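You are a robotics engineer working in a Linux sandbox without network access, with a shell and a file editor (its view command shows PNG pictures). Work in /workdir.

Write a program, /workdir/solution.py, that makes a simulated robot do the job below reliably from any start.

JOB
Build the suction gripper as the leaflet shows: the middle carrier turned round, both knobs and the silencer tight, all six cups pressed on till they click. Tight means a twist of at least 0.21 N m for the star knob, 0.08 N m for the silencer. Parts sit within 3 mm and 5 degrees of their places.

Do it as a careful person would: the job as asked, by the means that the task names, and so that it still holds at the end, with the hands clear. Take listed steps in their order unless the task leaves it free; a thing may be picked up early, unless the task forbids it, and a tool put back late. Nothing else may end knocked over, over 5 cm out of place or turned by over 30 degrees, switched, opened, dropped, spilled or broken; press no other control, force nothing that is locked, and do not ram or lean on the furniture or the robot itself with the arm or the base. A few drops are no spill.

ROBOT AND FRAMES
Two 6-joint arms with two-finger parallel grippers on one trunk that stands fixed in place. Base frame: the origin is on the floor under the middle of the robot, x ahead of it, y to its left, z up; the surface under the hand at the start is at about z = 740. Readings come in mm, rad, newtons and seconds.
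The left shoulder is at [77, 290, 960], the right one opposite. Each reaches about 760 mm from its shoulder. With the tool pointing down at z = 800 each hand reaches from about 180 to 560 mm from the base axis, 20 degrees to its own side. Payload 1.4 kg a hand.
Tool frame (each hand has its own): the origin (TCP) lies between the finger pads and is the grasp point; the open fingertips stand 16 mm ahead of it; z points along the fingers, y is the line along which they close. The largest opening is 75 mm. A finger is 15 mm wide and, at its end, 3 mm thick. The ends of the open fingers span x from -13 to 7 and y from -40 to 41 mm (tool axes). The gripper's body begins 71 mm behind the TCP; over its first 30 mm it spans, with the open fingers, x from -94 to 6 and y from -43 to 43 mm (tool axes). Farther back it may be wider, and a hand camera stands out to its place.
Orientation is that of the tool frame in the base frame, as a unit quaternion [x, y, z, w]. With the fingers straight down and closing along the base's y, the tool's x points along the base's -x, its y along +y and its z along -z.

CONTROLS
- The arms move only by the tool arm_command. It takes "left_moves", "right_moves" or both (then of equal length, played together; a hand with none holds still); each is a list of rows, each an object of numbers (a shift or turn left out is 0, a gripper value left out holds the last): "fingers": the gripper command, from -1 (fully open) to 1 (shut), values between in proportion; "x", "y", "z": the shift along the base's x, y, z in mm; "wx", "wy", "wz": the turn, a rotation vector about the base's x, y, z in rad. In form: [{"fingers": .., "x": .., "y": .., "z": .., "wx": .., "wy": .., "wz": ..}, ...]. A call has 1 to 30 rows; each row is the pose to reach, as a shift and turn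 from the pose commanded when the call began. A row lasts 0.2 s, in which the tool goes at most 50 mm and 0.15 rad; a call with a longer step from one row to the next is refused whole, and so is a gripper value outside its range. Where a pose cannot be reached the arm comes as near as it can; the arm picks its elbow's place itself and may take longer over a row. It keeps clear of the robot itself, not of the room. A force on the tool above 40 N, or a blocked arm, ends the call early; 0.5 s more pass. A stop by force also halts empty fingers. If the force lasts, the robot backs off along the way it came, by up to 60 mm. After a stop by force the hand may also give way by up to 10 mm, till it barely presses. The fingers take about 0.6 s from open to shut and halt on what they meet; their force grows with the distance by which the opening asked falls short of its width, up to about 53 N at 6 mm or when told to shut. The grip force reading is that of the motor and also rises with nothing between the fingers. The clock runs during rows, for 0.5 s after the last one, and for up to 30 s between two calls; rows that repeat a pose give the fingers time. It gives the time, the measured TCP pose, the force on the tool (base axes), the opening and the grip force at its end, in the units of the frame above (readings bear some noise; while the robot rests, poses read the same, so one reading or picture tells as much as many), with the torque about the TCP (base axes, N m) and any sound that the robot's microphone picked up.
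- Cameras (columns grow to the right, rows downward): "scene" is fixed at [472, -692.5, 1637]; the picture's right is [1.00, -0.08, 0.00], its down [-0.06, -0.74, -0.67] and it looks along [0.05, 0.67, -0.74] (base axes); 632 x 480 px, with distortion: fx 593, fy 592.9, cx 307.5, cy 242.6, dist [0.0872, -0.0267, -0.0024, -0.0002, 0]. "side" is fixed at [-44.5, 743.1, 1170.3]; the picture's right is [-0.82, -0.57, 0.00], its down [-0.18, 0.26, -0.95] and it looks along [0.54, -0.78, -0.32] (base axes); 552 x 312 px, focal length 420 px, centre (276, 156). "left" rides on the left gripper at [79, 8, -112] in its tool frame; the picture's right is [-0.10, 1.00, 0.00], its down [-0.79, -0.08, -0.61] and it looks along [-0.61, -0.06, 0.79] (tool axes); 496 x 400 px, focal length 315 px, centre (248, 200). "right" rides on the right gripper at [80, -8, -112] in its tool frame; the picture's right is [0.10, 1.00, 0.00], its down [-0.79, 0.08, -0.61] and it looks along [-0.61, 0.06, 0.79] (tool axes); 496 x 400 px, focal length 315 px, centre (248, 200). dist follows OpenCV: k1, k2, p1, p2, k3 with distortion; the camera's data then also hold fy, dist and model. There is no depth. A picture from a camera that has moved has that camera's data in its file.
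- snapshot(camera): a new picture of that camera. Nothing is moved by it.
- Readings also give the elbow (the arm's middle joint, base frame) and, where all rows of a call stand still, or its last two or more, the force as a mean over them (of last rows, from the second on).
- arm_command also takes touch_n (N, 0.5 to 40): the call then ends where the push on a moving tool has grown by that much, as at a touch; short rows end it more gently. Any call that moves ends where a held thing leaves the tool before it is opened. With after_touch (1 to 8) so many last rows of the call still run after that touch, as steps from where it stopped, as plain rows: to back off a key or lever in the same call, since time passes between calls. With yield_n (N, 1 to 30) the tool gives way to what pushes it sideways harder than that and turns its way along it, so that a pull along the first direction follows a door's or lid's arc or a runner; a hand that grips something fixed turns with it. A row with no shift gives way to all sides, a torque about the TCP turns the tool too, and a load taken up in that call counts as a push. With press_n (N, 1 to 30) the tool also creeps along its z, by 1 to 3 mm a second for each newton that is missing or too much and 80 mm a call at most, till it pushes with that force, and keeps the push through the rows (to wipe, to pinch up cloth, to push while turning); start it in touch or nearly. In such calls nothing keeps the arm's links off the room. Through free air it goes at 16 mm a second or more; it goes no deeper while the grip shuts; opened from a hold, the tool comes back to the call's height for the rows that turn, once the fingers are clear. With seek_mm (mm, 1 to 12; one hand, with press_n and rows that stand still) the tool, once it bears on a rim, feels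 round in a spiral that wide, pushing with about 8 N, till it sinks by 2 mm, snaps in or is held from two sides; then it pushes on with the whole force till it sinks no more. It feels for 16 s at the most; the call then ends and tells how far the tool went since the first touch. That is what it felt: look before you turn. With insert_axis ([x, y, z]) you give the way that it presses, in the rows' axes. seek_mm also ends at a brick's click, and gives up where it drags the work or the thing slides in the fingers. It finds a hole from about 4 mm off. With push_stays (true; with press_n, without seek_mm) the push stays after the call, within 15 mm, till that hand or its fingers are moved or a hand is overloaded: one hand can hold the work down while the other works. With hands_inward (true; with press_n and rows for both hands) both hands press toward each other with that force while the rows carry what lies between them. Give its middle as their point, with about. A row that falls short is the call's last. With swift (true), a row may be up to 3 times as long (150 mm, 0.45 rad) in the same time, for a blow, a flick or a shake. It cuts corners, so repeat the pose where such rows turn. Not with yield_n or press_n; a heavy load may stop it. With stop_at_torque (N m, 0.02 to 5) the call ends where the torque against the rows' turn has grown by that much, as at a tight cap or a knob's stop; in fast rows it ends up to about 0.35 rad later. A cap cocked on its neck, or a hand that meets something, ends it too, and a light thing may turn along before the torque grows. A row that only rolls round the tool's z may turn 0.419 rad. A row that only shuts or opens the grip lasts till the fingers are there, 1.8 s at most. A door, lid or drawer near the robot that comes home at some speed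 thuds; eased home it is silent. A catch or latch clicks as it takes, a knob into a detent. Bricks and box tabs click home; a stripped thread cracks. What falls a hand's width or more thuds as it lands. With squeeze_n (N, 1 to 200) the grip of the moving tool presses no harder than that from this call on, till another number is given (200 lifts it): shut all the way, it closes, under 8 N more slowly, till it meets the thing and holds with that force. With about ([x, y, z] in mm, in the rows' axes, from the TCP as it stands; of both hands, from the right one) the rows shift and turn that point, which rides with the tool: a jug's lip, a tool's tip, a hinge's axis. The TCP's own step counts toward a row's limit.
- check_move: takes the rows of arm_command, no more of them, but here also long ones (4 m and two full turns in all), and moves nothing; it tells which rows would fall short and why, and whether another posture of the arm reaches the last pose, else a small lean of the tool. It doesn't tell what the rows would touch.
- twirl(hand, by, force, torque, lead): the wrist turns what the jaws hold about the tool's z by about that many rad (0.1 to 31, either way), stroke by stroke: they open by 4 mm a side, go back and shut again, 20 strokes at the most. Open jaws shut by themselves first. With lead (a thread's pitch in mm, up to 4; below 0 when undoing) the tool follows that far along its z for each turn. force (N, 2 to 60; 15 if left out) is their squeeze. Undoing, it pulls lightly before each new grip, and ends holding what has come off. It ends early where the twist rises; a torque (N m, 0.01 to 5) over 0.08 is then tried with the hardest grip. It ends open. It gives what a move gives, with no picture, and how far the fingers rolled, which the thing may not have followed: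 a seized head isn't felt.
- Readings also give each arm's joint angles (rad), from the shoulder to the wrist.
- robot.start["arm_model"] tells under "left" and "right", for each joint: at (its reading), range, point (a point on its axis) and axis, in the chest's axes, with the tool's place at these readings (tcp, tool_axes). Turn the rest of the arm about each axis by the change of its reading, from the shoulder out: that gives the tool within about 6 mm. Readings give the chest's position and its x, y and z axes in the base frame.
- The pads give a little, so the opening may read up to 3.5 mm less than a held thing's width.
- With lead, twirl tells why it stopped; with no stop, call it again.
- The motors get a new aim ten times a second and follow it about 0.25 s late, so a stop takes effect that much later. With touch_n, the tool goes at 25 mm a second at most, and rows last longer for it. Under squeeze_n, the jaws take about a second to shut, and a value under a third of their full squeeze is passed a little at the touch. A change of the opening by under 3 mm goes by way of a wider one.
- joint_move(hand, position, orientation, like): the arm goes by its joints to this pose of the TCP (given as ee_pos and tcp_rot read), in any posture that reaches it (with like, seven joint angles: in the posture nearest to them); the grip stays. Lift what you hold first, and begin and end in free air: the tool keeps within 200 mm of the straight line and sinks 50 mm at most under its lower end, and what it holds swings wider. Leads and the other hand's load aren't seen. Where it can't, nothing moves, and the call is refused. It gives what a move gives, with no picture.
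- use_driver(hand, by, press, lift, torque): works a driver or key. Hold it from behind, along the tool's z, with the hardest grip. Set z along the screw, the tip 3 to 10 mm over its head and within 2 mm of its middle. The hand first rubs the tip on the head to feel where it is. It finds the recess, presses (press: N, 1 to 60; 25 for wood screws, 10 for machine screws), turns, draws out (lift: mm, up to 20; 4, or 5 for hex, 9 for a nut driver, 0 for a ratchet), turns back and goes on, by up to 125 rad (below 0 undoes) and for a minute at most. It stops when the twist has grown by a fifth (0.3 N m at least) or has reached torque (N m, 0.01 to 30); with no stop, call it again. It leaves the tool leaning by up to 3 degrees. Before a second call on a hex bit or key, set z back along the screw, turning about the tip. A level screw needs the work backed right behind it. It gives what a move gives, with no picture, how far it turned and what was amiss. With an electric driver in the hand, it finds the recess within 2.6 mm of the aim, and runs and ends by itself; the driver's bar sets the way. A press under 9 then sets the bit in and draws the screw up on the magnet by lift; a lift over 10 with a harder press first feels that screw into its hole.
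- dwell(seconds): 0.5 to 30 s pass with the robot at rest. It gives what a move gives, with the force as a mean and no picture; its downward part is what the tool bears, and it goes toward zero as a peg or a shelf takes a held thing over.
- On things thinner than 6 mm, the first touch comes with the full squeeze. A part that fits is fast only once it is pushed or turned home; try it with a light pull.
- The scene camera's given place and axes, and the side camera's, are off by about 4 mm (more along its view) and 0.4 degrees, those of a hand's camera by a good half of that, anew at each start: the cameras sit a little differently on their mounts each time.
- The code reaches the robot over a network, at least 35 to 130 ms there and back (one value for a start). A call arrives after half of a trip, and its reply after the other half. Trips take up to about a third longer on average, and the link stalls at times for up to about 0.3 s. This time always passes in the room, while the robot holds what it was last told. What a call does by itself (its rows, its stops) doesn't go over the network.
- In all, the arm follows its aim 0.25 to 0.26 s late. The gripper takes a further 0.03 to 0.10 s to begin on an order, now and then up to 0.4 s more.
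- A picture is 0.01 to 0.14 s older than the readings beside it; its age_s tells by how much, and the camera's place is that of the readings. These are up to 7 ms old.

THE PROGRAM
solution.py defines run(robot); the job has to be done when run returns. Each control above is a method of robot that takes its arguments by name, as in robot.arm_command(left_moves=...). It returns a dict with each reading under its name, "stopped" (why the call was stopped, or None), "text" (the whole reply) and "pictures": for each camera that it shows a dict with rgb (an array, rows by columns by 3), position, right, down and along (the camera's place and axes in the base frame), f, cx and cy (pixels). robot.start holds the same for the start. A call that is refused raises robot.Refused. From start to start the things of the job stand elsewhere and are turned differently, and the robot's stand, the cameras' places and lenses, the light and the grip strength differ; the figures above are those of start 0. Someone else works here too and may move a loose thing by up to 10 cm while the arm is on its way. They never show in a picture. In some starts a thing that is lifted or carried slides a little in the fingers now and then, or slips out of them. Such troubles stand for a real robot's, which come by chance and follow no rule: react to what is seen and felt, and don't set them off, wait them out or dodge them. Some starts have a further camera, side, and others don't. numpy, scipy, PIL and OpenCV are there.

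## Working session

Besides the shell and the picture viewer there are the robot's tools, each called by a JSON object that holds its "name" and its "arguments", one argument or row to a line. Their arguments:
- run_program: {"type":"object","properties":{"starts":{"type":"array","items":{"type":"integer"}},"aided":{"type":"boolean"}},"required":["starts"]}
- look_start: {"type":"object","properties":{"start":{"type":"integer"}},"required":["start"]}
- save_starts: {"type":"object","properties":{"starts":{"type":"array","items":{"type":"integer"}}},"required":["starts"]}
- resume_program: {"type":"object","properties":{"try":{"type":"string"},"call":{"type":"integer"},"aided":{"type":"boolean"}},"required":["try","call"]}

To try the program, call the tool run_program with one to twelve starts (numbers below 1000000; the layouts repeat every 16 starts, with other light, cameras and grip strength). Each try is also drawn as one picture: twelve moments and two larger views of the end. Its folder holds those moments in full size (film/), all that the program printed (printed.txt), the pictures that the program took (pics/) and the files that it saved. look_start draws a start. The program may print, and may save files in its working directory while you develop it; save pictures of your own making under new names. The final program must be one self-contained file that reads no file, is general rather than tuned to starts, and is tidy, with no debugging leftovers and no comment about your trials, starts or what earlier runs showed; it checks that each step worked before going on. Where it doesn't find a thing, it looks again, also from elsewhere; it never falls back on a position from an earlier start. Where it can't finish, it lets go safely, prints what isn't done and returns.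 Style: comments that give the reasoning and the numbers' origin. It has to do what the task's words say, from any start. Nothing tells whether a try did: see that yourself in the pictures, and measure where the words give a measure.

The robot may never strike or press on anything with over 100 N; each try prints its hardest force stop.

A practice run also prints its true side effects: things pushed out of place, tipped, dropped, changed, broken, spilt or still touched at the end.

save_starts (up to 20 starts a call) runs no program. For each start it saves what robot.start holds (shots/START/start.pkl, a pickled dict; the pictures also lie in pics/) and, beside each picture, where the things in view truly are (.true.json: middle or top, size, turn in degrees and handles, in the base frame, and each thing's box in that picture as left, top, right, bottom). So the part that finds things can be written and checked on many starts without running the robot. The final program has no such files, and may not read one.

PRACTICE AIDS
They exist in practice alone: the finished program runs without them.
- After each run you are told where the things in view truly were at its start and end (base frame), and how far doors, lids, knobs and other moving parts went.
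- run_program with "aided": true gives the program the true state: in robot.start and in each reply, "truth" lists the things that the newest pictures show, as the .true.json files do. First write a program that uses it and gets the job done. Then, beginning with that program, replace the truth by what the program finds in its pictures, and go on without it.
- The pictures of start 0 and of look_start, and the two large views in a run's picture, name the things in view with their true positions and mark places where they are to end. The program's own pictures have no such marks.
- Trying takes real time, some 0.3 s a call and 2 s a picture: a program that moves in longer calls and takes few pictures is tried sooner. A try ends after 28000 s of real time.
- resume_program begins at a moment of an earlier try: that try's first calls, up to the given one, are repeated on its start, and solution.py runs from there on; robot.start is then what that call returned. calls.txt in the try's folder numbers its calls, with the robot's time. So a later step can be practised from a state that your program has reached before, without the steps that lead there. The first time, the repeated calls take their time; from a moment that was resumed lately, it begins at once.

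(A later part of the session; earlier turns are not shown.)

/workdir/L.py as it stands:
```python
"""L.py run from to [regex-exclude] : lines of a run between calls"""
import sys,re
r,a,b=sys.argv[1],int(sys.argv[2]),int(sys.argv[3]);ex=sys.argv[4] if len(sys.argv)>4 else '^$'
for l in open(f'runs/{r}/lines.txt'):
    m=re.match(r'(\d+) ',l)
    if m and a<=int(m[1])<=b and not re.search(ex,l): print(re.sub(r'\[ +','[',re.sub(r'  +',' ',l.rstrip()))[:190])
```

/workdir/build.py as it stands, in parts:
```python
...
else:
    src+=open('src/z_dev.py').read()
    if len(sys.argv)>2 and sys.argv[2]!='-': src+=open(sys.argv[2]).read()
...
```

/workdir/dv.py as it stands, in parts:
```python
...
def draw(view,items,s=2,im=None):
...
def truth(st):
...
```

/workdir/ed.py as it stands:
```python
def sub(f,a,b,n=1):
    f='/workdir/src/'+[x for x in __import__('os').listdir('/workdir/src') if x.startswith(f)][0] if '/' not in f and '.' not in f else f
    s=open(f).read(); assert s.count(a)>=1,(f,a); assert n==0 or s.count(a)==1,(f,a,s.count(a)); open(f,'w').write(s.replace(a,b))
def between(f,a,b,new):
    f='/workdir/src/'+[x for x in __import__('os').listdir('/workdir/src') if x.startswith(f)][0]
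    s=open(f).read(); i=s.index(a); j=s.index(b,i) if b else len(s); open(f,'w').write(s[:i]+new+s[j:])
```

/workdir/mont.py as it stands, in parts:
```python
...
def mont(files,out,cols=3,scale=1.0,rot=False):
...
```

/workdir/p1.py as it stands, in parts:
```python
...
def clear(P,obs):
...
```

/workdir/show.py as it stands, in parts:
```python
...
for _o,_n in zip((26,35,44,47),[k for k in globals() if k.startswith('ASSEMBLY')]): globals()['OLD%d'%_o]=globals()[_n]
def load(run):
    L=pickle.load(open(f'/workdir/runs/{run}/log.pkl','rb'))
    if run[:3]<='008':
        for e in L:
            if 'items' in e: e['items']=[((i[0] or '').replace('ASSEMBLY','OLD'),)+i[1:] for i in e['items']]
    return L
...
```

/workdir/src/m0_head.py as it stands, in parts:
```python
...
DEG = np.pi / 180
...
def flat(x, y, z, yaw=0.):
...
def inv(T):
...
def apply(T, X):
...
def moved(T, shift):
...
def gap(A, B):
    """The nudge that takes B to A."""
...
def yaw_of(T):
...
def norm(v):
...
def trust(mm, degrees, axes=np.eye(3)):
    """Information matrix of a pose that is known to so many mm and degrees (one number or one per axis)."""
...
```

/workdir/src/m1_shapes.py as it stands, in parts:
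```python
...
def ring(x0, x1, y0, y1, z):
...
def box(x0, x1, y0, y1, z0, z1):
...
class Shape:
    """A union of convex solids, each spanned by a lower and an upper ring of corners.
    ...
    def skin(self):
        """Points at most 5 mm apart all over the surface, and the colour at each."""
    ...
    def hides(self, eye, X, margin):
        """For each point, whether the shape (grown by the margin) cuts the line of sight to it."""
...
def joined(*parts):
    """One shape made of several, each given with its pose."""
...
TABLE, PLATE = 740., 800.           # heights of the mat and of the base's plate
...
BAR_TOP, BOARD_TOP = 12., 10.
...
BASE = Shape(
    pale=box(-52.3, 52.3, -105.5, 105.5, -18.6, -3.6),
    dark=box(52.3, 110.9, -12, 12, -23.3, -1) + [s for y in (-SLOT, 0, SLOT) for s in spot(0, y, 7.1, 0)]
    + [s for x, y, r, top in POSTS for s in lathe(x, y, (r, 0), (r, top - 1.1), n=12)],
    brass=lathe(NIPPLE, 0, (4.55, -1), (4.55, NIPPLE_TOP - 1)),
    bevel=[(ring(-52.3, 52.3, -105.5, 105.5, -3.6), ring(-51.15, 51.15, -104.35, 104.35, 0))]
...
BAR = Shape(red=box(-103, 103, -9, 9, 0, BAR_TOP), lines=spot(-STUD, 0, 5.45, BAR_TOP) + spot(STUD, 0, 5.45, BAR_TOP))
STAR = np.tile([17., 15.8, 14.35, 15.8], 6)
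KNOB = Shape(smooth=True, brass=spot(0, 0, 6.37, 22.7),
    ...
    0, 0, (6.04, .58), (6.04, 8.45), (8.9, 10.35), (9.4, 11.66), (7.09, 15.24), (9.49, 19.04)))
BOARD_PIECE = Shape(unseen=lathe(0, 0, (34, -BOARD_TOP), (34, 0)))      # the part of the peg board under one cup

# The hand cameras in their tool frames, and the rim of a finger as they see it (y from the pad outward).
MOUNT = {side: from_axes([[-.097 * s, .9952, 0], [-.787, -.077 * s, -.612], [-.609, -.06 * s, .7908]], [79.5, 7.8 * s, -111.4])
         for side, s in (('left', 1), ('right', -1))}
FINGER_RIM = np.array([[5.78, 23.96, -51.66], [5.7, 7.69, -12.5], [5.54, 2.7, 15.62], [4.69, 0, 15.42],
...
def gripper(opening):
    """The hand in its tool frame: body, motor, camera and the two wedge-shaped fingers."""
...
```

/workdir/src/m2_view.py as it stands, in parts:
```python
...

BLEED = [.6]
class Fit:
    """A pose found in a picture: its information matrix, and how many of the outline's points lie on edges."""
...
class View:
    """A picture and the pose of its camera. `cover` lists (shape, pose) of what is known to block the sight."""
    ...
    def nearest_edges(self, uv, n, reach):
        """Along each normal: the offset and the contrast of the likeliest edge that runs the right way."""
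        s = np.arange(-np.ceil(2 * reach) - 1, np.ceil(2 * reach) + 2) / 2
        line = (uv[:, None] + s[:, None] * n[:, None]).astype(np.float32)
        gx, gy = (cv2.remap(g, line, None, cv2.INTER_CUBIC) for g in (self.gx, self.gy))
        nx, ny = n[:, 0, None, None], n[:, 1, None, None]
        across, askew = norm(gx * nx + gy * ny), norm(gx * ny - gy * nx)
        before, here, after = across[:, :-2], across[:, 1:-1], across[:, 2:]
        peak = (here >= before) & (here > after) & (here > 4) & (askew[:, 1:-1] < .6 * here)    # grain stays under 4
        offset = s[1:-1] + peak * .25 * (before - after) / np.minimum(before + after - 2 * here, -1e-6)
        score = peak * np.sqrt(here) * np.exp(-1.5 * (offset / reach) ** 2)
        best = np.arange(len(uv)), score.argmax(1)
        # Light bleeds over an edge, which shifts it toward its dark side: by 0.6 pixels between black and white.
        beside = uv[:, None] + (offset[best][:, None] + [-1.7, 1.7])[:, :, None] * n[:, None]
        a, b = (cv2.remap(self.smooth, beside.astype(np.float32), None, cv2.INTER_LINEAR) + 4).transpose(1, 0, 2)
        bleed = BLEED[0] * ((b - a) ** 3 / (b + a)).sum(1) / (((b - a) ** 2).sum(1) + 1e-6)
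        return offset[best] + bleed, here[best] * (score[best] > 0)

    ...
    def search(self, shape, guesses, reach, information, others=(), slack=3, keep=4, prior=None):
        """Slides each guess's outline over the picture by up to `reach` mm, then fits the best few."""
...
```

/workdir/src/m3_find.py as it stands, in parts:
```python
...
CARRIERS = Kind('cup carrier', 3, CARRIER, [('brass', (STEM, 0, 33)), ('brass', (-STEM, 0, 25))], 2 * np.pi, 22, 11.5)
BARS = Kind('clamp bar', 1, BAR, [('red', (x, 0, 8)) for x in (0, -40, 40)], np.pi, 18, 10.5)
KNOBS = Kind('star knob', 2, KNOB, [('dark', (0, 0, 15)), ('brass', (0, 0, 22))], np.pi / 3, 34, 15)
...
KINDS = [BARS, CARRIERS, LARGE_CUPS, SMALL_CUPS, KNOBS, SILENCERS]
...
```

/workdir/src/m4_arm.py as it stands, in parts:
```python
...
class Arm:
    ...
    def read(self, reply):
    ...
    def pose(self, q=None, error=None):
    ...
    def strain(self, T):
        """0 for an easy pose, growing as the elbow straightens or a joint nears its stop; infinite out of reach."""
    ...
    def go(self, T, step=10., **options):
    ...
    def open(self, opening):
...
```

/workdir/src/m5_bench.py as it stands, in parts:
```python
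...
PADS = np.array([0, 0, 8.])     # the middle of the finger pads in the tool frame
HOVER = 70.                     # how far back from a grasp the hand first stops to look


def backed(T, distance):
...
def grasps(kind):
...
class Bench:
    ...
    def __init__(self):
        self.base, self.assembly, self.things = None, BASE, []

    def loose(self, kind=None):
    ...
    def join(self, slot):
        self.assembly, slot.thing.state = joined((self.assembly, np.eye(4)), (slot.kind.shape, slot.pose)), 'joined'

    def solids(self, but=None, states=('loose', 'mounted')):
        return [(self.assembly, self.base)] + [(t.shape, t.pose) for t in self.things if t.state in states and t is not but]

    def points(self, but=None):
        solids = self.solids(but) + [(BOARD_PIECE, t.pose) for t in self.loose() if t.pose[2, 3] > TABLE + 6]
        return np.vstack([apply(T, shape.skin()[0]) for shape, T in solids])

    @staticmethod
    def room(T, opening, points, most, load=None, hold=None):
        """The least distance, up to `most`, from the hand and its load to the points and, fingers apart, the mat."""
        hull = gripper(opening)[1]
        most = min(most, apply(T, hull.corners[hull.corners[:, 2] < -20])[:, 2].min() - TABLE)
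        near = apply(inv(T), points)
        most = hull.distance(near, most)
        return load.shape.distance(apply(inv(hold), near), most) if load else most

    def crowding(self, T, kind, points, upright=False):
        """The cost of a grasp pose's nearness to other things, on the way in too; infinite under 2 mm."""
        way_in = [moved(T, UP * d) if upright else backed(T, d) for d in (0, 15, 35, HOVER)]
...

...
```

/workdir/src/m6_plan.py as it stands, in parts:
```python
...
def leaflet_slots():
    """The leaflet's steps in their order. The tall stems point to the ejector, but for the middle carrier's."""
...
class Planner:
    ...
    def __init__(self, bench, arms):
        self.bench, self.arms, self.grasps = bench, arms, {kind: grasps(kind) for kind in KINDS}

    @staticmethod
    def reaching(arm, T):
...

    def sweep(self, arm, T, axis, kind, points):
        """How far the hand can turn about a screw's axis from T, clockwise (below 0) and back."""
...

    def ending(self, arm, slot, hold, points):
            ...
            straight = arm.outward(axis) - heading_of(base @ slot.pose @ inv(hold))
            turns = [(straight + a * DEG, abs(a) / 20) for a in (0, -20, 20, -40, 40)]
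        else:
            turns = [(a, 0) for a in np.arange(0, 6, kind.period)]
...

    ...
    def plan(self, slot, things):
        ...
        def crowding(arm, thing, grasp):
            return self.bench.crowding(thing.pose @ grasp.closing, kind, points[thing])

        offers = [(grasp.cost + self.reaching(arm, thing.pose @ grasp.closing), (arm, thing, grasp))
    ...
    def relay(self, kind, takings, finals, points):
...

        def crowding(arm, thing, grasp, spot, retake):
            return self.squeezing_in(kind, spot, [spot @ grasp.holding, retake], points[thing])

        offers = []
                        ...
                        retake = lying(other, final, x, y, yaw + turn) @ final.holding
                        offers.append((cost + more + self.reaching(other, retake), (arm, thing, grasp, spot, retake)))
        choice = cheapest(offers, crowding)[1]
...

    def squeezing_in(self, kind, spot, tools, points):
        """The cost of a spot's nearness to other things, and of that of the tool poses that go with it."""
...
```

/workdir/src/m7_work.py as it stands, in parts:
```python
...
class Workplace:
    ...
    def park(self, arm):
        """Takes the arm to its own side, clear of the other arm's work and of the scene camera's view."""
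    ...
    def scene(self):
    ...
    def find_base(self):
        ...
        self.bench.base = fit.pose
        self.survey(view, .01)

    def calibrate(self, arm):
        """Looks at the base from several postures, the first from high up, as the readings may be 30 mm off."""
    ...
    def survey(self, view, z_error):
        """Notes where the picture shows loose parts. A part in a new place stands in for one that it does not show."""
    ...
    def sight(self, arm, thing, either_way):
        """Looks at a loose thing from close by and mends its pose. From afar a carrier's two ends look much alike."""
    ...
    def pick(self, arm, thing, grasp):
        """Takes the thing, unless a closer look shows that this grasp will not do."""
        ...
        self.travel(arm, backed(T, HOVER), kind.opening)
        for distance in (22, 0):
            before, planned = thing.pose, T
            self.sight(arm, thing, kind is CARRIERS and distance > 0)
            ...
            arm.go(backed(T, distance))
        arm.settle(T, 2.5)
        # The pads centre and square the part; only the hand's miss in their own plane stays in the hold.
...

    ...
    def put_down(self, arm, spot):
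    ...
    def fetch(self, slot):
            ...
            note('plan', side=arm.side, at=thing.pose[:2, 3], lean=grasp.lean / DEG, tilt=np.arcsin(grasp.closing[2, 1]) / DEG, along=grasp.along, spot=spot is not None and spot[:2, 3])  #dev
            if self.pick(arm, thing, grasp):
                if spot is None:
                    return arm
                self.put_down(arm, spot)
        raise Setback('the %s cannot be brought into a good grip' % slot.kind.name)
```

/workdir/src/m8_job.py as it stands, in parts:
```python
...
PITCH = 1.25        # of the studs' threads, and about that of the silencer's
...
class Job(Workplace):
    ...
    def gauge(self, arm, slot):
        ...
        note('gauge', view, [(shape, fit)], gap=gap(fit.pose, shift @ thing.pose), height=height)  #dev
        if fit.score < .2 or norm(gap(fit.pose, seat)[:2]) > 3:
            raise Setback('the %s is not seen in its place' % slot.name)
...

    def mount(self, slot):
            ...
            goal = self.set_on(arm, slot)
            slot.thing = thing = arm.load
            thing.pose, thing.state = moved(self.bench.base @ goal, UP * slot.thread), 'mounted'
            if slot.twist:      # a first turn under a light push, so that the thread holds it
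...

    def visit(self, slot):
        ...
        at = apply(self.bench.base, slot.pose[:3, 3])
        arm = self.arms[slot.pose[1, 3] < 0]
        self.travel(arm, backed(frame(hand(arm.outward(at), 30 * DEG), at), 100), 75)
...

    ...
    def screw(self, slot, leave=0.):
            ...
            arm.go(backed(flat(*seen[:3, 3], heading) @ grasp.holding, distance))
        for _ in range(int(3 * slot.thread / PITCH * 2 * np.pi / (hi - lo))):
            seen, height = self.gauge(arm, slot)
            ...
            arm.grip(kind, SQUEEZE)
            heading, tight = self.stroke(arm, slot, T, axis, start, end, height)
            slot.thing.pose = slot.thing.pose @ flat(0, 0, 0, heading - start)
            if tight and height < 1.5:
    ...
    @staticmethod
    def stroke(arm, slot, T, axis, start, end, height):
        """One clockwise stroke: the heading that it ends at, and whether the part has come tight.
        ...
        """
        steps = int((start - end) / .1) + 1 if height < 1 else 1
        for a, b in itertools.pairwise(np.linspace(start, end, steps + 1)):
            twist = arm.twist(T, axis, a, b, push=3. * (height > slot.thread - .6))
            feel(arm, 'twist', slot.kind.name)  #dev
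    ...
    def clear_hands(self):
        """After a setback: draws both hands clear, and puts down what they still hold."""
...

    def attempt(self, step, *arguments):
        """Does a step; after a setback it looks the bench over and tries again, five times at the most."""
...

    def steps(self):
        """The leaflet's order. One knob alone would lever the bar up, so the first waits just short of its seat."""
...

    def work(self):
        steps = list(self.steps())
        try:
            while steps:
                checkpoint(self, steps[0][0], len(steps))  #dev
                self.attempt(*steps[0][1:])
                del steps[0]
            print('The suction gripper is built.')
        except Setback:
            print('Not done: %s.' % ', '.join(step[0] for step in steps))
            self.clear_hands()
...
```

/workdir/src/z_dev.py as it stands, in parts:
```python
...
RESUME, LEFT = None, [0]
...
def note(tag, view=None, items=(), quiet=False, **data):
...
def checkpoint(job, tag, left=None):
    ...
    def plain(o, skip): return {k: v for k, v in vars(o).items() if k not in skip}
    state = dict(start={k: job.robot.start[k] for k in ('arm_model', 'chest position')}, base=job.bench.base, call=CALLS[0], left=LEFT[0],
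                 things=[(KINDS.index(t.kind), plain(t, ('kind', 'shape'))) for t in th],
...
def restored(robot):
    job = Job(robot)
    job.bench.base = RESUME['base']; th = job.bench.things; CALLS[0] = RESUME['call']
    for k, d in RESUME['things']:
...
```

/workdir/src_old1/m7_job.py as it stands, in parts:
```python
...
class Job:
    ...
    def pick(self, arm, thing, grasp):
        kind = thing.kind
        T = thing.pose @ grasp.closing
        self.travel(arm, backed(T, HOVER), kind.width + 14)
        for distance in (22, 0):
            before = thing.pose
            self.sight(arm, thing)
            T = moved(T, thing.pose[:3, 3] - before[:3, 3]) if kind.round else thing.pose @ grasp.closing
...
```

```bash
cd /workdir; export OMP_NUM_THREADS=1; cp -r src src_old3; python3 - <<'E'
from ed import *
sub('m2','BLEED = [.6]\n','')
sub('m2','BLEED[0] *','.6 *')
sub('m1','''STAR = np.tile''','''FITTED_BAR = Shape(unseen=box(-104, 104, -10, 10, 0, BAR_TOP))      # it has 1.5 mm of play, so it is no landmark
STAR = np.tile''')
sub('m1','''# the part of the peg board under one cup
''','''# the part of the peg board under one cup
# The leaflet is an A3 sheet that leans back by 30 degrees; its frame lies in the middle of its lower edge.
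LEAFLET = Shape(unseen=[(ring(0, 250, -210, 210, 0), ring(149, 150, -210, 210, 257))],
                wires=[np.array([[0, -210, 0], [0, 210, 0], [149, 210, 257], [149, -210, 257], [0, -210, 0.]])])
''')
sub('m5','''        self.base, self.assembly, self.things = None, BASE, []
''','''        self.base, self.leaflet, self.assembly, self.things = None, None, BASE, []
''')
sub('m5','''        self.assembly, slot.thing.state = joined((self.assembly, np.eye(4)), (slot.kind.shape, slot.pose)), 'joined'
''','''        shape = FITTED_BAR if slot.kind is BARS else slot.kind.shape
        self.assembly, slot.thing.state = joined((self.assembly, np.eye(4)), (shape, slot.pose)), 'joined'
''')
between('m5','    @staticmethod\n    def room','    def crowding','''    def hidden(self, thing, pose, camera):
        """The share of a thing at this pose that other things hide from a camera."""
        X = apply(pose, thing.shape.skin()[0][::7])
        return np.any([shape.hides(apply(inv(T), camera[:3, 3]), apply(inv(T), X), 2.) for shape, T in self.solids(thing)], 0).mean()

    def room(self, T, opening, points, most, load=None, hold=None):
        """The least distance, up to `most`, from hand and load to the points, the leaflet and, fingers apart, the mat."""
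        hull = gripper(opening)[1]
        most = min(most, apply(T, hull.corners[hull.corners[:, 2] < -20])[:, 2].min() - TABLE)
        for shape, U in [(hull, T)] + ([(load.shape, T @ hold)] if load else []):
            most = shape.distance(apply(inv(U), points), most)
            if self.leaflet is not None:
                most = LEAFLET.distance(apply(inv(self.leaflet) @ U, shape.corners), most)
        return most

''')
sub('m6','''        self.bench, self.arms, self.grasps = bench, arms, {kind: grasps(kind) for kind in KINDS}
''','''        self.bench, self.arms, self.grasps = bench, arms, {kind: grasps(kind) for kind in KINDS}
        self.tried = []     # arm and tool pose of each grasp that has come to nothing for the slot at hand
''')
sub('m6','''    def sweep(self''','''    def peering(self, arm, thing, pose, T):
        """The cost of how much of a thing is hidden at the two looks on the way in to T."""
        return sum(weight * self.bench.hidden(thing, pose, backed(T, distance) @ arm.mount)
                   for distance, weight in ((HOVER, 6), (CLOSE, 20)))

    def sweep(self''')
sub('m6','''            turns = [(straight + a * DEG, abs(a) / 20) for a in (0, -20, 20, -40, 40)]
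''','''            # Seen from the side, with a lean beyond 25 degrees, a knob's distance is misjudged by up to 2 mm.
            flat_view = (kind is KNOBS) * (max(0, np.arccos(-hold[2, 2]) / DEG - 25) / 7) ** 2
            turns = [(straight + a * DEG, abs(a) / 20 + flat_view) for a in (0, -20, 20, -40, 40)]
''')
sub('m6','''            return self.bench.crowding(thing.pose @ grasp.closing, kind, points[thing])
''','''            T = thing.pose @ grasp.closing
            cost = self.bench.crowding(T, kind, points[thing])
            cost += sum(2 * np.exp(-(norm(gap(T, U)[3:]) / .4) ** 2) for other, U in self.tried if other is arm)
            return cost if cost == np.inf else cost + self.peering(arm, thing, thing.pose, T)
''')
sub('m6','''        def crowding(arm, thing, grasp, spot, retake):
            return self.squeezing_in(kind, spot, [spot @ grasp.holding, retake], points[thing])
''','''        def crowding(arm, thing, grasp, spot, other, retake):
            cost = self.squeezing_in(kind, spot, [spot @ grasp.holding, retake], points[thing])
            return cost if cost == np.inf else cost + self.peering(other, thing, spot, retake)
''')
sub('m6','(arm, thing, grasp, spot, retake)))','(arm, thing, grasp, spot, other, retake)))')
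sub('m5','''HOVER = 70.                     # how far back from a grasp the hand first stops to look
''','''HOVER, CLOSE = 70., 22.         # how far back from a grasp the hand stops to look
''')
sub('m7','''        self.survey(view, .01)

    def calibrate''','''        guesses = [flat(730, y, TABLE, yaw * DEG) for y in (-20, 140) for yaw in range(-24, 25, 3)]
        fit = view.search(LEAFLET, guesses, 130., trust((80, 80, .01), (.01, 2, 10)))
        note('leaflet', view, [(LEAFLET, fit)], at=fit.pose[:3, 3], yaw=yaw_of(fit.pose) / DEG)  #dev
        self.bench.leaflet = fit.pose if fit.share > .5 else None
        self.survey(view, .01)

    def calibrate''')
between('m7','        for distance in (22, 0):\n            before','        arm.settle','''        either_way = kind is CARRIERS
        for distance in (CLOSE, 0):
            before, planned = thing.pose, T
            if not distance or self.bench.hidden(thing, before, arm.pose() @ arm.mount) < .4:
                self.sight(arm, thing, either_way)
                either_way = False
            T = moved(T, thing.pose[:3, 3] - before[:3, 3]) if kind.round else thing.pose @ grasp.closing
            if (norm(gap(T, planned)[3:]) > 20 * DEG
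                    or arm.strain(T) + self.bench.crowding(T, kind, self.bench.points(thing)) == np.inf):
                return False
            arm.go(backed(T, distance))
''')
sub('m7','''            if self.pick(arm, thing, grasp):
                if spot is None:
                    return arm
                self.put_down(arm, spot)
''','''            self.planner.tried.append((arm, thing.pose @ grasp.closing))
            if self.pick(arm, thing, grasp):
                if spot is None:
                    return arm
                self.put_down(arm, spot)
                self.planner.tried.pop()
''')
sub('m8','''            slot.thing = thing = arm.load
''','''            self.planner.tried.clear()
            slot.thing = thing = arm.load
''')
sub('m8','norm(gap(fit.pose, seat)[:2]) > 3:','norm(gap(fit.pose, seat)[:2]) > (5 if slot.kind.round else 3):')
sub('m8','self.arms[slot.pose[1, 3] < 0]','self.arms[int(slot.pose[1, 3] < 0)]')
sub('m8','for distance in (22, 0):','for distance in (CLOSE, 0):')
sub('m8','''        for _ in range(int(3 * slot.thread''','''        lowest = np.inf     # the least that can be left, by all looks so far and the turns since
        for _ in range(int(3 * slot.thread''')
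sub('m8','''            heading, tight = self.stroke(arm, slot, T, axis, start, end, height)
''','''            lowest = min(lowest, height)
            heading, tight = self.stroke(arm, slot, T, axis, start, end, lowest < .8, 3. * (height > slot.thread - .6))
            lowest -= (start - heading) / (2 * np.pi) * PITCH
''')
sub('m8','def stroke(arm, slot, T, axis, start, end, height):','def stroke(arm, slot, T, axis, start, end, near_seat, push):')
sub('m8','if height < 1 else 1','if near_seat else 1')
sub('m8','push=3. * (height > slot.thread - .6))','push)')
between('m8','    def work(self):','\n\ndef run','''    def work(self):
        steps = list(self.steps())
        while steps:
            checkpoint(self, steps[0][0], len(steps))  #dev
            if not self.attempt(*steps[0][1:]):
                break
            del steps[0]
        self.attempt(self.finish)
        print('Not done: %s.' % ', '.join(step[0] for step in steps) if steps else 'The suction gripper is built.')
''')
between('m8','    def attempt(','    def steps(','''    def finish(self):
        self.clear_hands()
        for arm in self.arms:
            self.park(arm)

    def attempt(self, step, *arguments):
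        """Does a step and tells whether it has worked. After a setback it looks the bench over and tries again."""
        for tries in range(6):
            try:
                if tries and self.bench.base is not None:
                    self.clear_hands()
                    self.survey(self.scene(), .01)
                step(*arguments)
                return True
            except (Setback, self.robot.Refused) as trouble:
                print('Setback: %s.' % trouble)
                note('SETBACK', why=str(trouble))  #dev
        return False

''')
s=open('src/z_dev.py').read()
s=s.replace("base=job.bench.base, call","base=job.bench.base, leaflet=job.bench.leaflet, call").replace("job.bench.base = RESUME['base'];","job.bench.base = RESUME['base']; job.bench.leaflet = RESUME.get('leaflet');")
open('src/z_dev.py','w').write(s)
s=open('show.py').read()
s=s.replace("def load(run):","_a=joined((BASE,np.eye(4)),*[(x.kind.shape,x.pose) for x in leaflet_slots()[:4]]);globals()['ASSEMBLY%d'%len(_a.solids)]=_a\ndef load(run):")
open('show.py','w').write(s)
E
cat p3.py; cat > l3.py <<'E'
from dv import *
ims=[]
for s in sorted(map(int,os.listdir('shots'))):
    view=View(pickle.load(open(f'shots/{s}/start.pkl','rb'))['pictures']['scene']);t=time.time()
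    guesses = [flat(730, y, TABLE, yaw * DEG) for y in (-20, 140) for yaw in range(-24, 25, 3)]
    fit = view.search(LEAFLET, guesses, 130., trust((80, 80, .01), (.01, 2, 10)))
    print(s,fit.pose[:3,3],round(yaw_of(fit.pose)/DEG),round(np.arcsin(fit.pose[2,0])/DEG,1),round(fit.share,2),fit.hits,round(time.time()-t,1))
    ims.append(cv2.resize(draw(view,[(LEAFLET,fit.pose,[])],1),(380,290)))
mont(ims,'v/a.png',4)
E
python3 l3.py
```

```text
import dv
from p2 import *
dv.note=lambda *a,**k:None
for st in map(int,sys.argv[1:]):
    arms,b=layout(st);P=Planner(b,arms);print('layout',st)
    for slot in leaflet_slots():
        out=[];t0=time.time()
        for leg in range(3):
            p=P.plan(slot,b.loose(slot.kind))
            if not p: out.append('NONE');break
            a,t,g,spot=p
            out.append('%s h%d l%d s%d a%d'%(a.side[0],wrap(g.heading+yaw_of(t.pose))/DEG,round(g.lean/DEG),round(np.arcsin(g.closing[2,1])/DEG),g.along))
            if spot is None:
                c,goal=P.ending(a,slot,inv(g.holding),b.points(t));T=b.base@goal@g.holding
                out.append('end %.1f h%d'%(c,heading_of(T)/DEG))
                t.pose=b.base@goal;t.state='mounted';slot.thing=t
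                if slot.twist:
                    a2,g2,lo,hi=P.screwing(slot);out.append('first %d screw %s l%d %d'%(P.sweep(a,T,t.pose[:3,3],slot.kind,P.around(slot))[0]/DEG,a2.side,g2.lean/DEG,(hi-lo)/DEG))
                if not slot.kind.round: b.join(slot)
                break
            t.pose=spot;out.append('-> %d %d %d'%(*spot[:2,3],yaw_of(spot)/DEG))
        print('  ',slot.name,'|',' '.join(out),'| %.0fs'%(time.time()-t0))
0 [733.2 -27.4 740. ] 19 -0.6 0.82 312 0.7
1 [714.2  79.9 740. ] 0 -1.1 0.99 302 0.7
2 [772.7 136.  740. ] -18 -2.3 0.95 324 0.7
3 [741.6  23.  740. ] 16 -3.4 0.9 294 0.7
4 [664.4 144.3 740. ] -1 -0.9 0.99 324 0.6
5 [716.  -8. 740.] 13 -1.6 0.9 280 0.7
6 [710.7 -20.1 740. ] 14 -2.4 0.91 301 0.7
7 [665.6 136.4 740. ] 3 -1.9 0.91 336 0.7
8 [778.2   0.3 740. ] -13 0.7 0.8 249 0.6
9 [727.3  -9.1 740. ] -2 0.9 0.86 246 0.6
10 [750.1 -66.2 740. ] 15 -1.4 0.89 224 0.6
11 [662.7  86.4 740. ] -2 3.3 0.57 212 0.7
12 [767.1 -33.7 740. ] 5 -1.3 0.83 251 0.6
13 [724.   43.7 740. ] 5 -3.5 0.93 248 0.5
14 [743.1 179.9 740. ] -19 -0.9 0.91 317 0.6
15 [702.5 -49.  740. ] -11 -1.6 0.85 258 0.5
```

View /workdir/v/a.png

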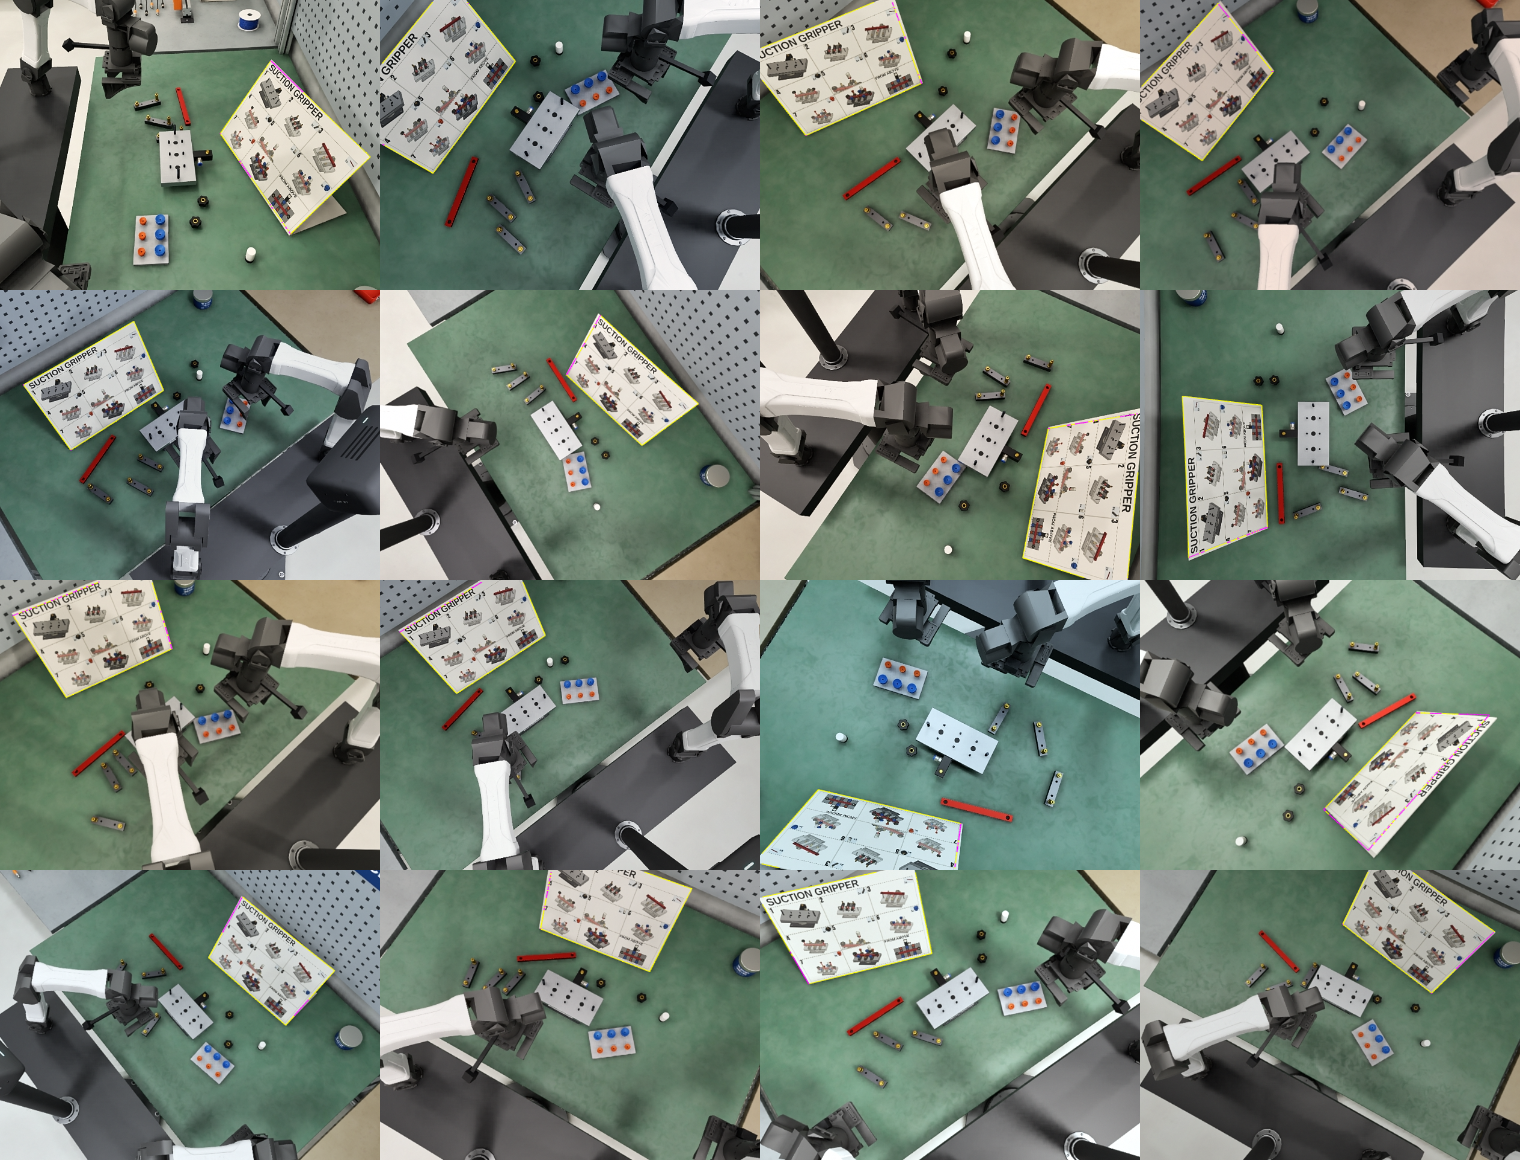

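```bash
cd /workdir; cat p2.py
```

```text
from dv import *
class R: pass
note=lambda *a,**k:None
def layout(st):
    r=R();r.start=pickle.load(open(f'shots/{st}/start.pkl','rb'));arms=[Arm(r,s) for s in('left','right')]
    b=Bench();b.base=flat(502,28,PLATE)
    for t in truth(st):
        for k in KINDS:
            if t['name']==k.name and not any(norm(u.pose[:2,3]-t['centre'][:2])<5 for u in b.things): b.things.append(Thing(k,flat(*t['centre'][:2],k.level,t['yaw']*DEG)))
    return arms,b
if __name__=='__main__':
  G={k:grasps(k) for k in KINDS}
  for st in map(int,sys.argv[1:]):
    arms,b=layout(st);t0=time.time();print('layout',st)
    for t in sorted(b.things,key=lambda t:t.kind.name):
        if 'suction' in t.kind.name: continue
        pts=b.points(t);best=(np.inf,)
        for g in G[t.kind]:
            if g.cost>best[0]: break
            for a in arms:
                T=t.pose@g.closing;c=g.cost+a.strain(T)
                if c<best[0]: c+=a.strain(backed(T,HOVER))+a.strain(moved(T,UP*20))
                if c<best[0]: c+=b.crowding(T,t.kind,pts)
                if c<best[0]: best=(c,a.side,round(wrap(g.heading+yaw_of(t.pose))/DEG),round(g.lean/DEG),round(np.arcsin(g.closing[2,1])/DEG),(g.closing@[0,0,8,1])[0].round(),round(b.room(T,t.kind.width+14,pts,20),1))
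        print('  ',t.kind.name,t.pose[:2,3],round(yaw_of(t.pose)/DEG),round(best[0],1),*best[1:])
    print('  time',time.time()-t0)
```

```bash
cd /workdir; export OMP_NUM_THREADS=1; python3 - <<'E'
s=open('p2.py').read()
s=s.replace("    for t in truth(st):","    b.leaflet=View(r.start['pictures']['scene']).search(LEAFLET,[flat(730,y,TABLE,a*DEG) for y in(-20,140) for a in range(-24,25,3)],130.,trust((80,80,.01),(.01,2,10))).pose\n    for t in truth(st):",1)
open('p2.py','w').write(s)
s=open('p3.py').read()
s=s.replace("            if spot is None:","            hid=[b.hidden(t,t.pose,backed(t.pose@g.closing,d)@a.mount) for d in(HOVER,CLOSE)]\n            if max(hid)>.2: out.append('HID %.1f %.1f'%tuple(hid))\n            if spot is None:")
open('p3.py','w').write(s)
E
time (python3 p3.py 0 1 2 3 4 5 6 7 > /tmp/a1.txt 2>&1 & python3 p3.py 8 9 10 11 12 13 14 15 > /tmp/a2.txt 2>&1; wait); cat /tmp/a1.txt /tmp/a2.txt > /tmp/plans.txt; grep -E 'layout|NONE|HID|Error|left knob' /tmp/plans.txt | cut -c1-150; grep -c -- '->' /tmp/plans.txt; grep -oE '\| [0-9]+s' /tmp/plans.txt | sort -t' ' -k2 -n | tail -3
```

```text
layout 0
   left knob | r h73 l40 s0 a0 end 4.6 h43 first -35 screw left l20 179 | 1s
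layout 1
   left knob | r h-7 l20 s10 a0 HID 1.0 1.0 -> 370 -40 -80 l h-80 l20 s0 a0 end 0.0 h-22 first -89 screw left l20 179 | 3s
layout 2
   left knob | r h9 l45 s0 a0 -> 370 0 -15 l h4 l20 s0 a0 end 0.0 h-22 first -89 screw left l20 179 | 3s
layout 3
   left knob | r h-45 l40 s0 a0 end 4.6 h43 first -35 screw left l20 179 | 1s
layout 4
   left knob | r h11 l25 s10 a0 -> 370 -80 -44 l h-44 l20 s0 a0 end 0.0 h-22 first -89 screw left l20 179 | 2s
layout 5
   left knob | r h67 l40 s0 a0 end 4.6 h43 first -35 screw left l20 179 | 1s
layout 6
   left knob | r h15 l30 s10 a0 -> 370 0 -75 l h-75 l20 s0 a0 end 0.0 h-22 first -89 screw left l20 179 | 2s
layout 7
   left knob | r h9 l45 s0 a0 -> 370 40 -52 l h-52 l20 s0 a0 end 0.0 h-22 first -89 screw left l20 179 | 2s
layout 8
   left knob | r h31 l45 s0 a0 -> 370 40 -72 l h-72 l20 s0 a0 end 0.0 h-22 first -89 screw left l20 179 | 2s
layout 9
   left knob | r h4 l20 s10 a0 -> 370 -80 -44 l h-44 l20 s0 a0 end 0.0 h-22 first -89 screw left l20 179 | 3s
layout 10
   left knob | r h-81 l-20 s10 a0 -> 330 -80 59 l h-140 l20 s0 a0 end 0.0 h-22 first -89 screw left l20 179 | 3s
layout 11
   left knob | r h-22 l40 s0 a0 end 4.6 h43 first -35 screw left l20 179 | 1s
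layout 12
   left knob | r h55 l40 s0 a0 end 4.6 h43 first -35 screw left l20 179 | 1s
layout 13
   left knob | r h38 l35 s10 a0 -> 370 -40 -120 l h-100 l20 s0 a0 end 0.0 h-22 first -89 screw left l20 179 | 3s
layout 14
   left knob | r h-15 l40 s0 a0 end 4.6 h43 first -35 screw left l20 179 | 1s
layout 15
   left knob | r h-90 l-15 s0 a0 -> 330 -40 63 l h-136 l20 s0 a0 end 0.0 h-22 first -89 screw left l20 179 | 3s
28
| 14s
| 14s
| 15s
real	7m11.415s
user	13m41.534s
sys	0m1.424s
```

```bash
cd /workdir; export OMP_NUM_THREADS=1; sed -n '/layout 1$/,/layout 2$/p' /tmp/plans.txt | cut -c1-170; python3 - <<'E'
from dv import *
for s in range(16): print(s,[t['centre'][:2] for t in truth(s) if t['name']=='star knob'],[t['centre'][:2] for t in truth(s) if t['name']=='silencer'])
E
python3 L.py 015_start1 270 300 'base|twist' | head; python3 sh.py 015.1:$(grep -m1 'SETBACK why=the star' runs/015_start1/lines.txt | cut -d' ' -f1)
```

```text
layout 1
   right carrier | l h-29 l30 s0 a0 end 0.8 h0 | 1s
   middle carrier | l h-8 l20 s0 a0 -> 490 240 74 l h-104 l20 s0 a0 end 0.0 h0 | 3s
   left carrier | l h-9 l25 s0 a0 end 1.0 h0 | 1s
   clamp bar | l h-76 l25 s7 a0 end 0.8 h-90 | 1s
   right knob | r h18 l35 s0 a0 end 2.0 h28 first -84 screw right l20 169 | 1s
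   left knob | r h-7 l20 s10 a0 HID 1.0 1.0 -> 370 -40 -80 l h-80 l20 s0 a0 end 0.0 h-22 first -89 screw left l20 179 | 3s
   silencer | r h-33 l40 s0 a0 end 6.7 h31 first -14 screw left l35 50 | 0s
   left large cup | r h99 l30 s0 a0 end 0.1 h43 | 10s
   middle large cup | r h60 l35 s0 a0 end 0.0 h34 | 5s
   right large cup | r h-59 l15 s0 a0 end 0.0 h34 | 3s
   left small cup | l h-59 l35 s0 a0 end 0.0 h-24 | 9s
   middle small cup | r h60 l30 s0 a0 end 0.0 h39 | 5s
   right small cup | r h60 l30 s0 a0 end 0.0 h29 | 4s
layout 2
0 [[539.0, -184.0], [568.0, -117.0]] [[671.0, -294.0]]
1 [[581.0, -54.0], [654.0, -146.0]] [[613.0, -218.0]]
2 [[620.0, -96.0], [696.0, -215.0]] [[700.0, -292.0]]
3 [[505.0, -141.0], [573.0, -243.0]] [[470.0, -334.0]]
4 [[600.0, -73.0], [673.0, -217.0]] [[617.0, -196.0]]
5 [[606.0, -86.0], [610.0, -155.0]] [[471.0, -297.0]]
6 [[612.0, -65.0], [532.0, -179.0]] [[553.0, -311.0]]
7 [[689.0, -150.0], [635.0, -153.0]] [[615.0, -323.0]]
8 [[658.0, -50.0], [529.0, -176.0]] [[628.0, -299.0]]
9 [[583.0, -87.0], [586.0, -219.0]] [[611.0, -164.0]]
10 [[581.0, -74.0], [526.0, -132.0]] [[641.0, -270.0]]
11 [[561.0, -131.0], [590.0, -207.0]] [[541.0, -343.0]]
12 [[548.0, -168.0], [632.0, -82.0]] [[640.0, -255.0]]
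13 [[610.0, -39.0], [630.0, -183.0]] [[603.0, -276.0]]
14 [[568.0, -137.0], [639.0, -184.0]] [[646.0, -285.0]]
15 [[544.0, -101.0], [581.0, -236.0]] [[482.0, -320.0]]
271 == fit the left knob (522 s, clock 535)
271 plan direct=inf take=[inf 10.1] final=0.00
271 plan side=right at=[582.9 -66.3] lean=15.00 tilt=10.00 along=0 spot=[370. -80.]
273 sight (0.00 0 0.00) gap=[0. 0. 0. -0. -0. -20.]
273 SETBACK why=the star knob is not where it was
278 survey large suction cup (0.94 45 0.94) (0.91 43 0.91) (0.87 41 0.87)
278 survey small suction cup (0.88 49 0.88) (0.87 48 0.87) (0.87 48 0.83)
278 survey star knob (0.89 56 0.68)
278 survey silencer (0.93 52 0.83)
278 plan direct=inf take=[inf 10.1] final=0.00Traceback (most recent call last):
  File "/workdir/sh.py", line 5, in <module>
    run,c=x.split(':');run=run if '_' in run else run[:3]+'_start'+run[4:];c=int(c)
                                                                             ~~~^^^
ValueError: invalid literal for int() with base 10: ''
```

View /workdir/v/a.png

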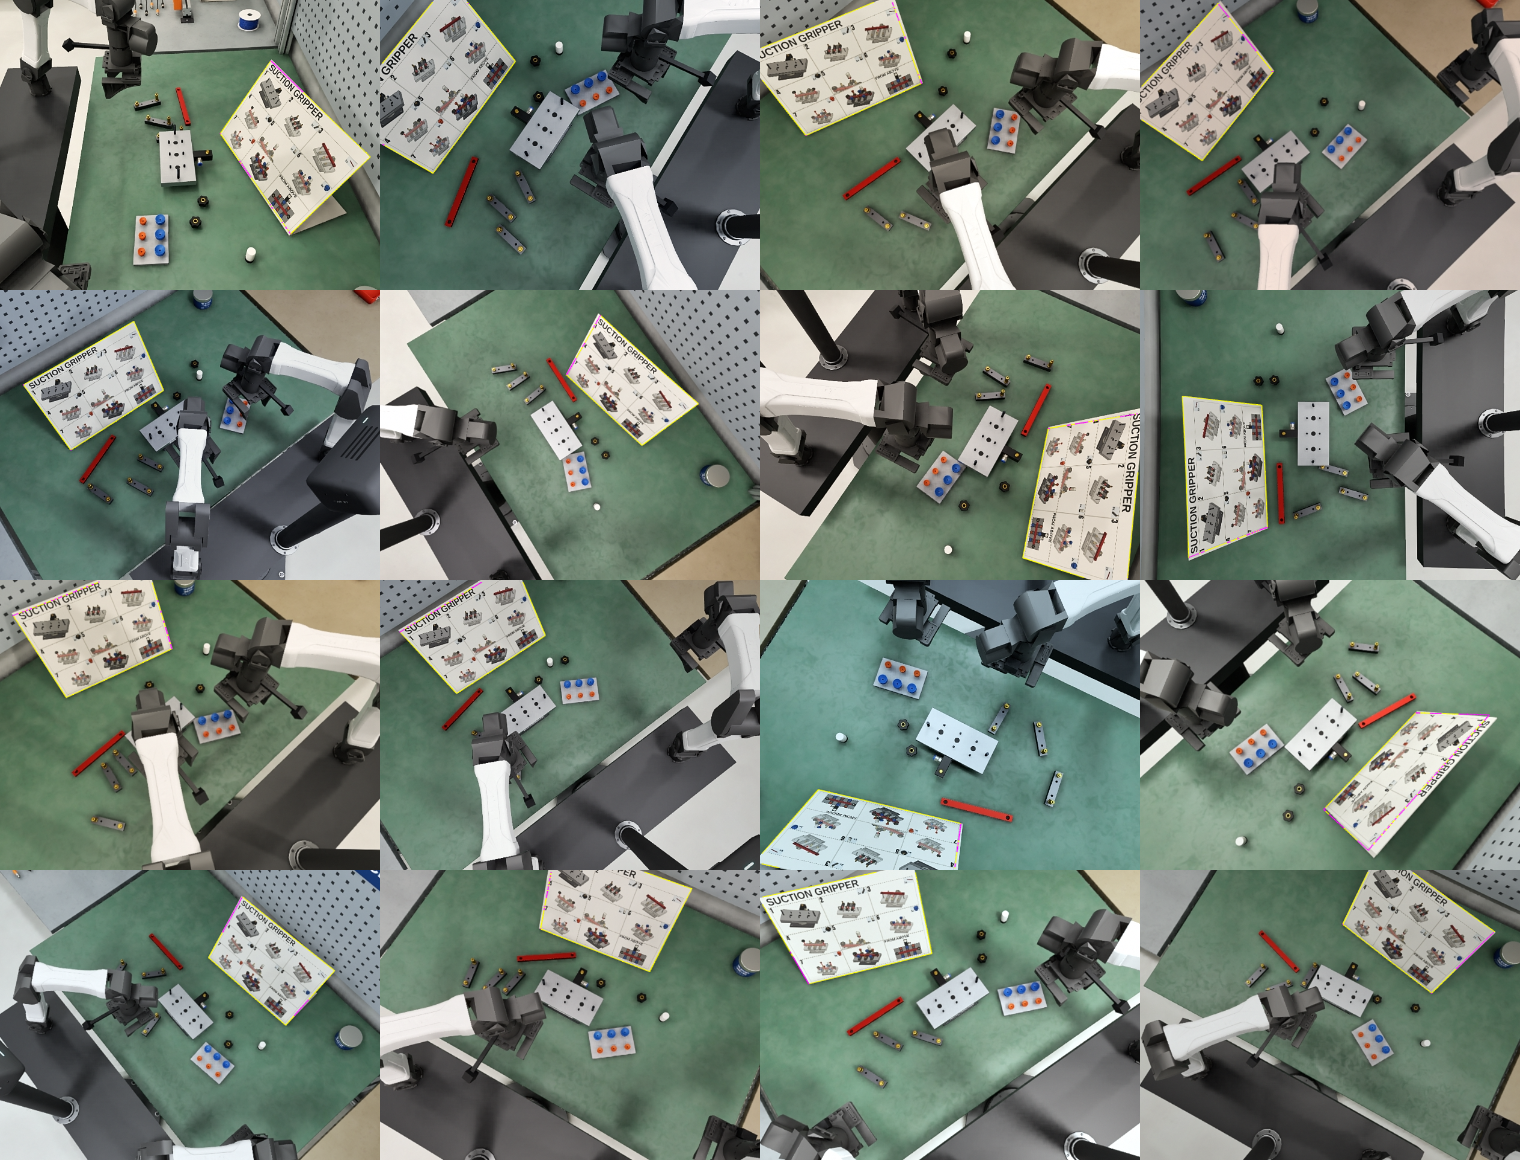

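```bash
cd /workdir; export OMP_NUM_THREADS=1; python3 sh.py 015.1:273 015.1:278
```

```text
(no output)
```

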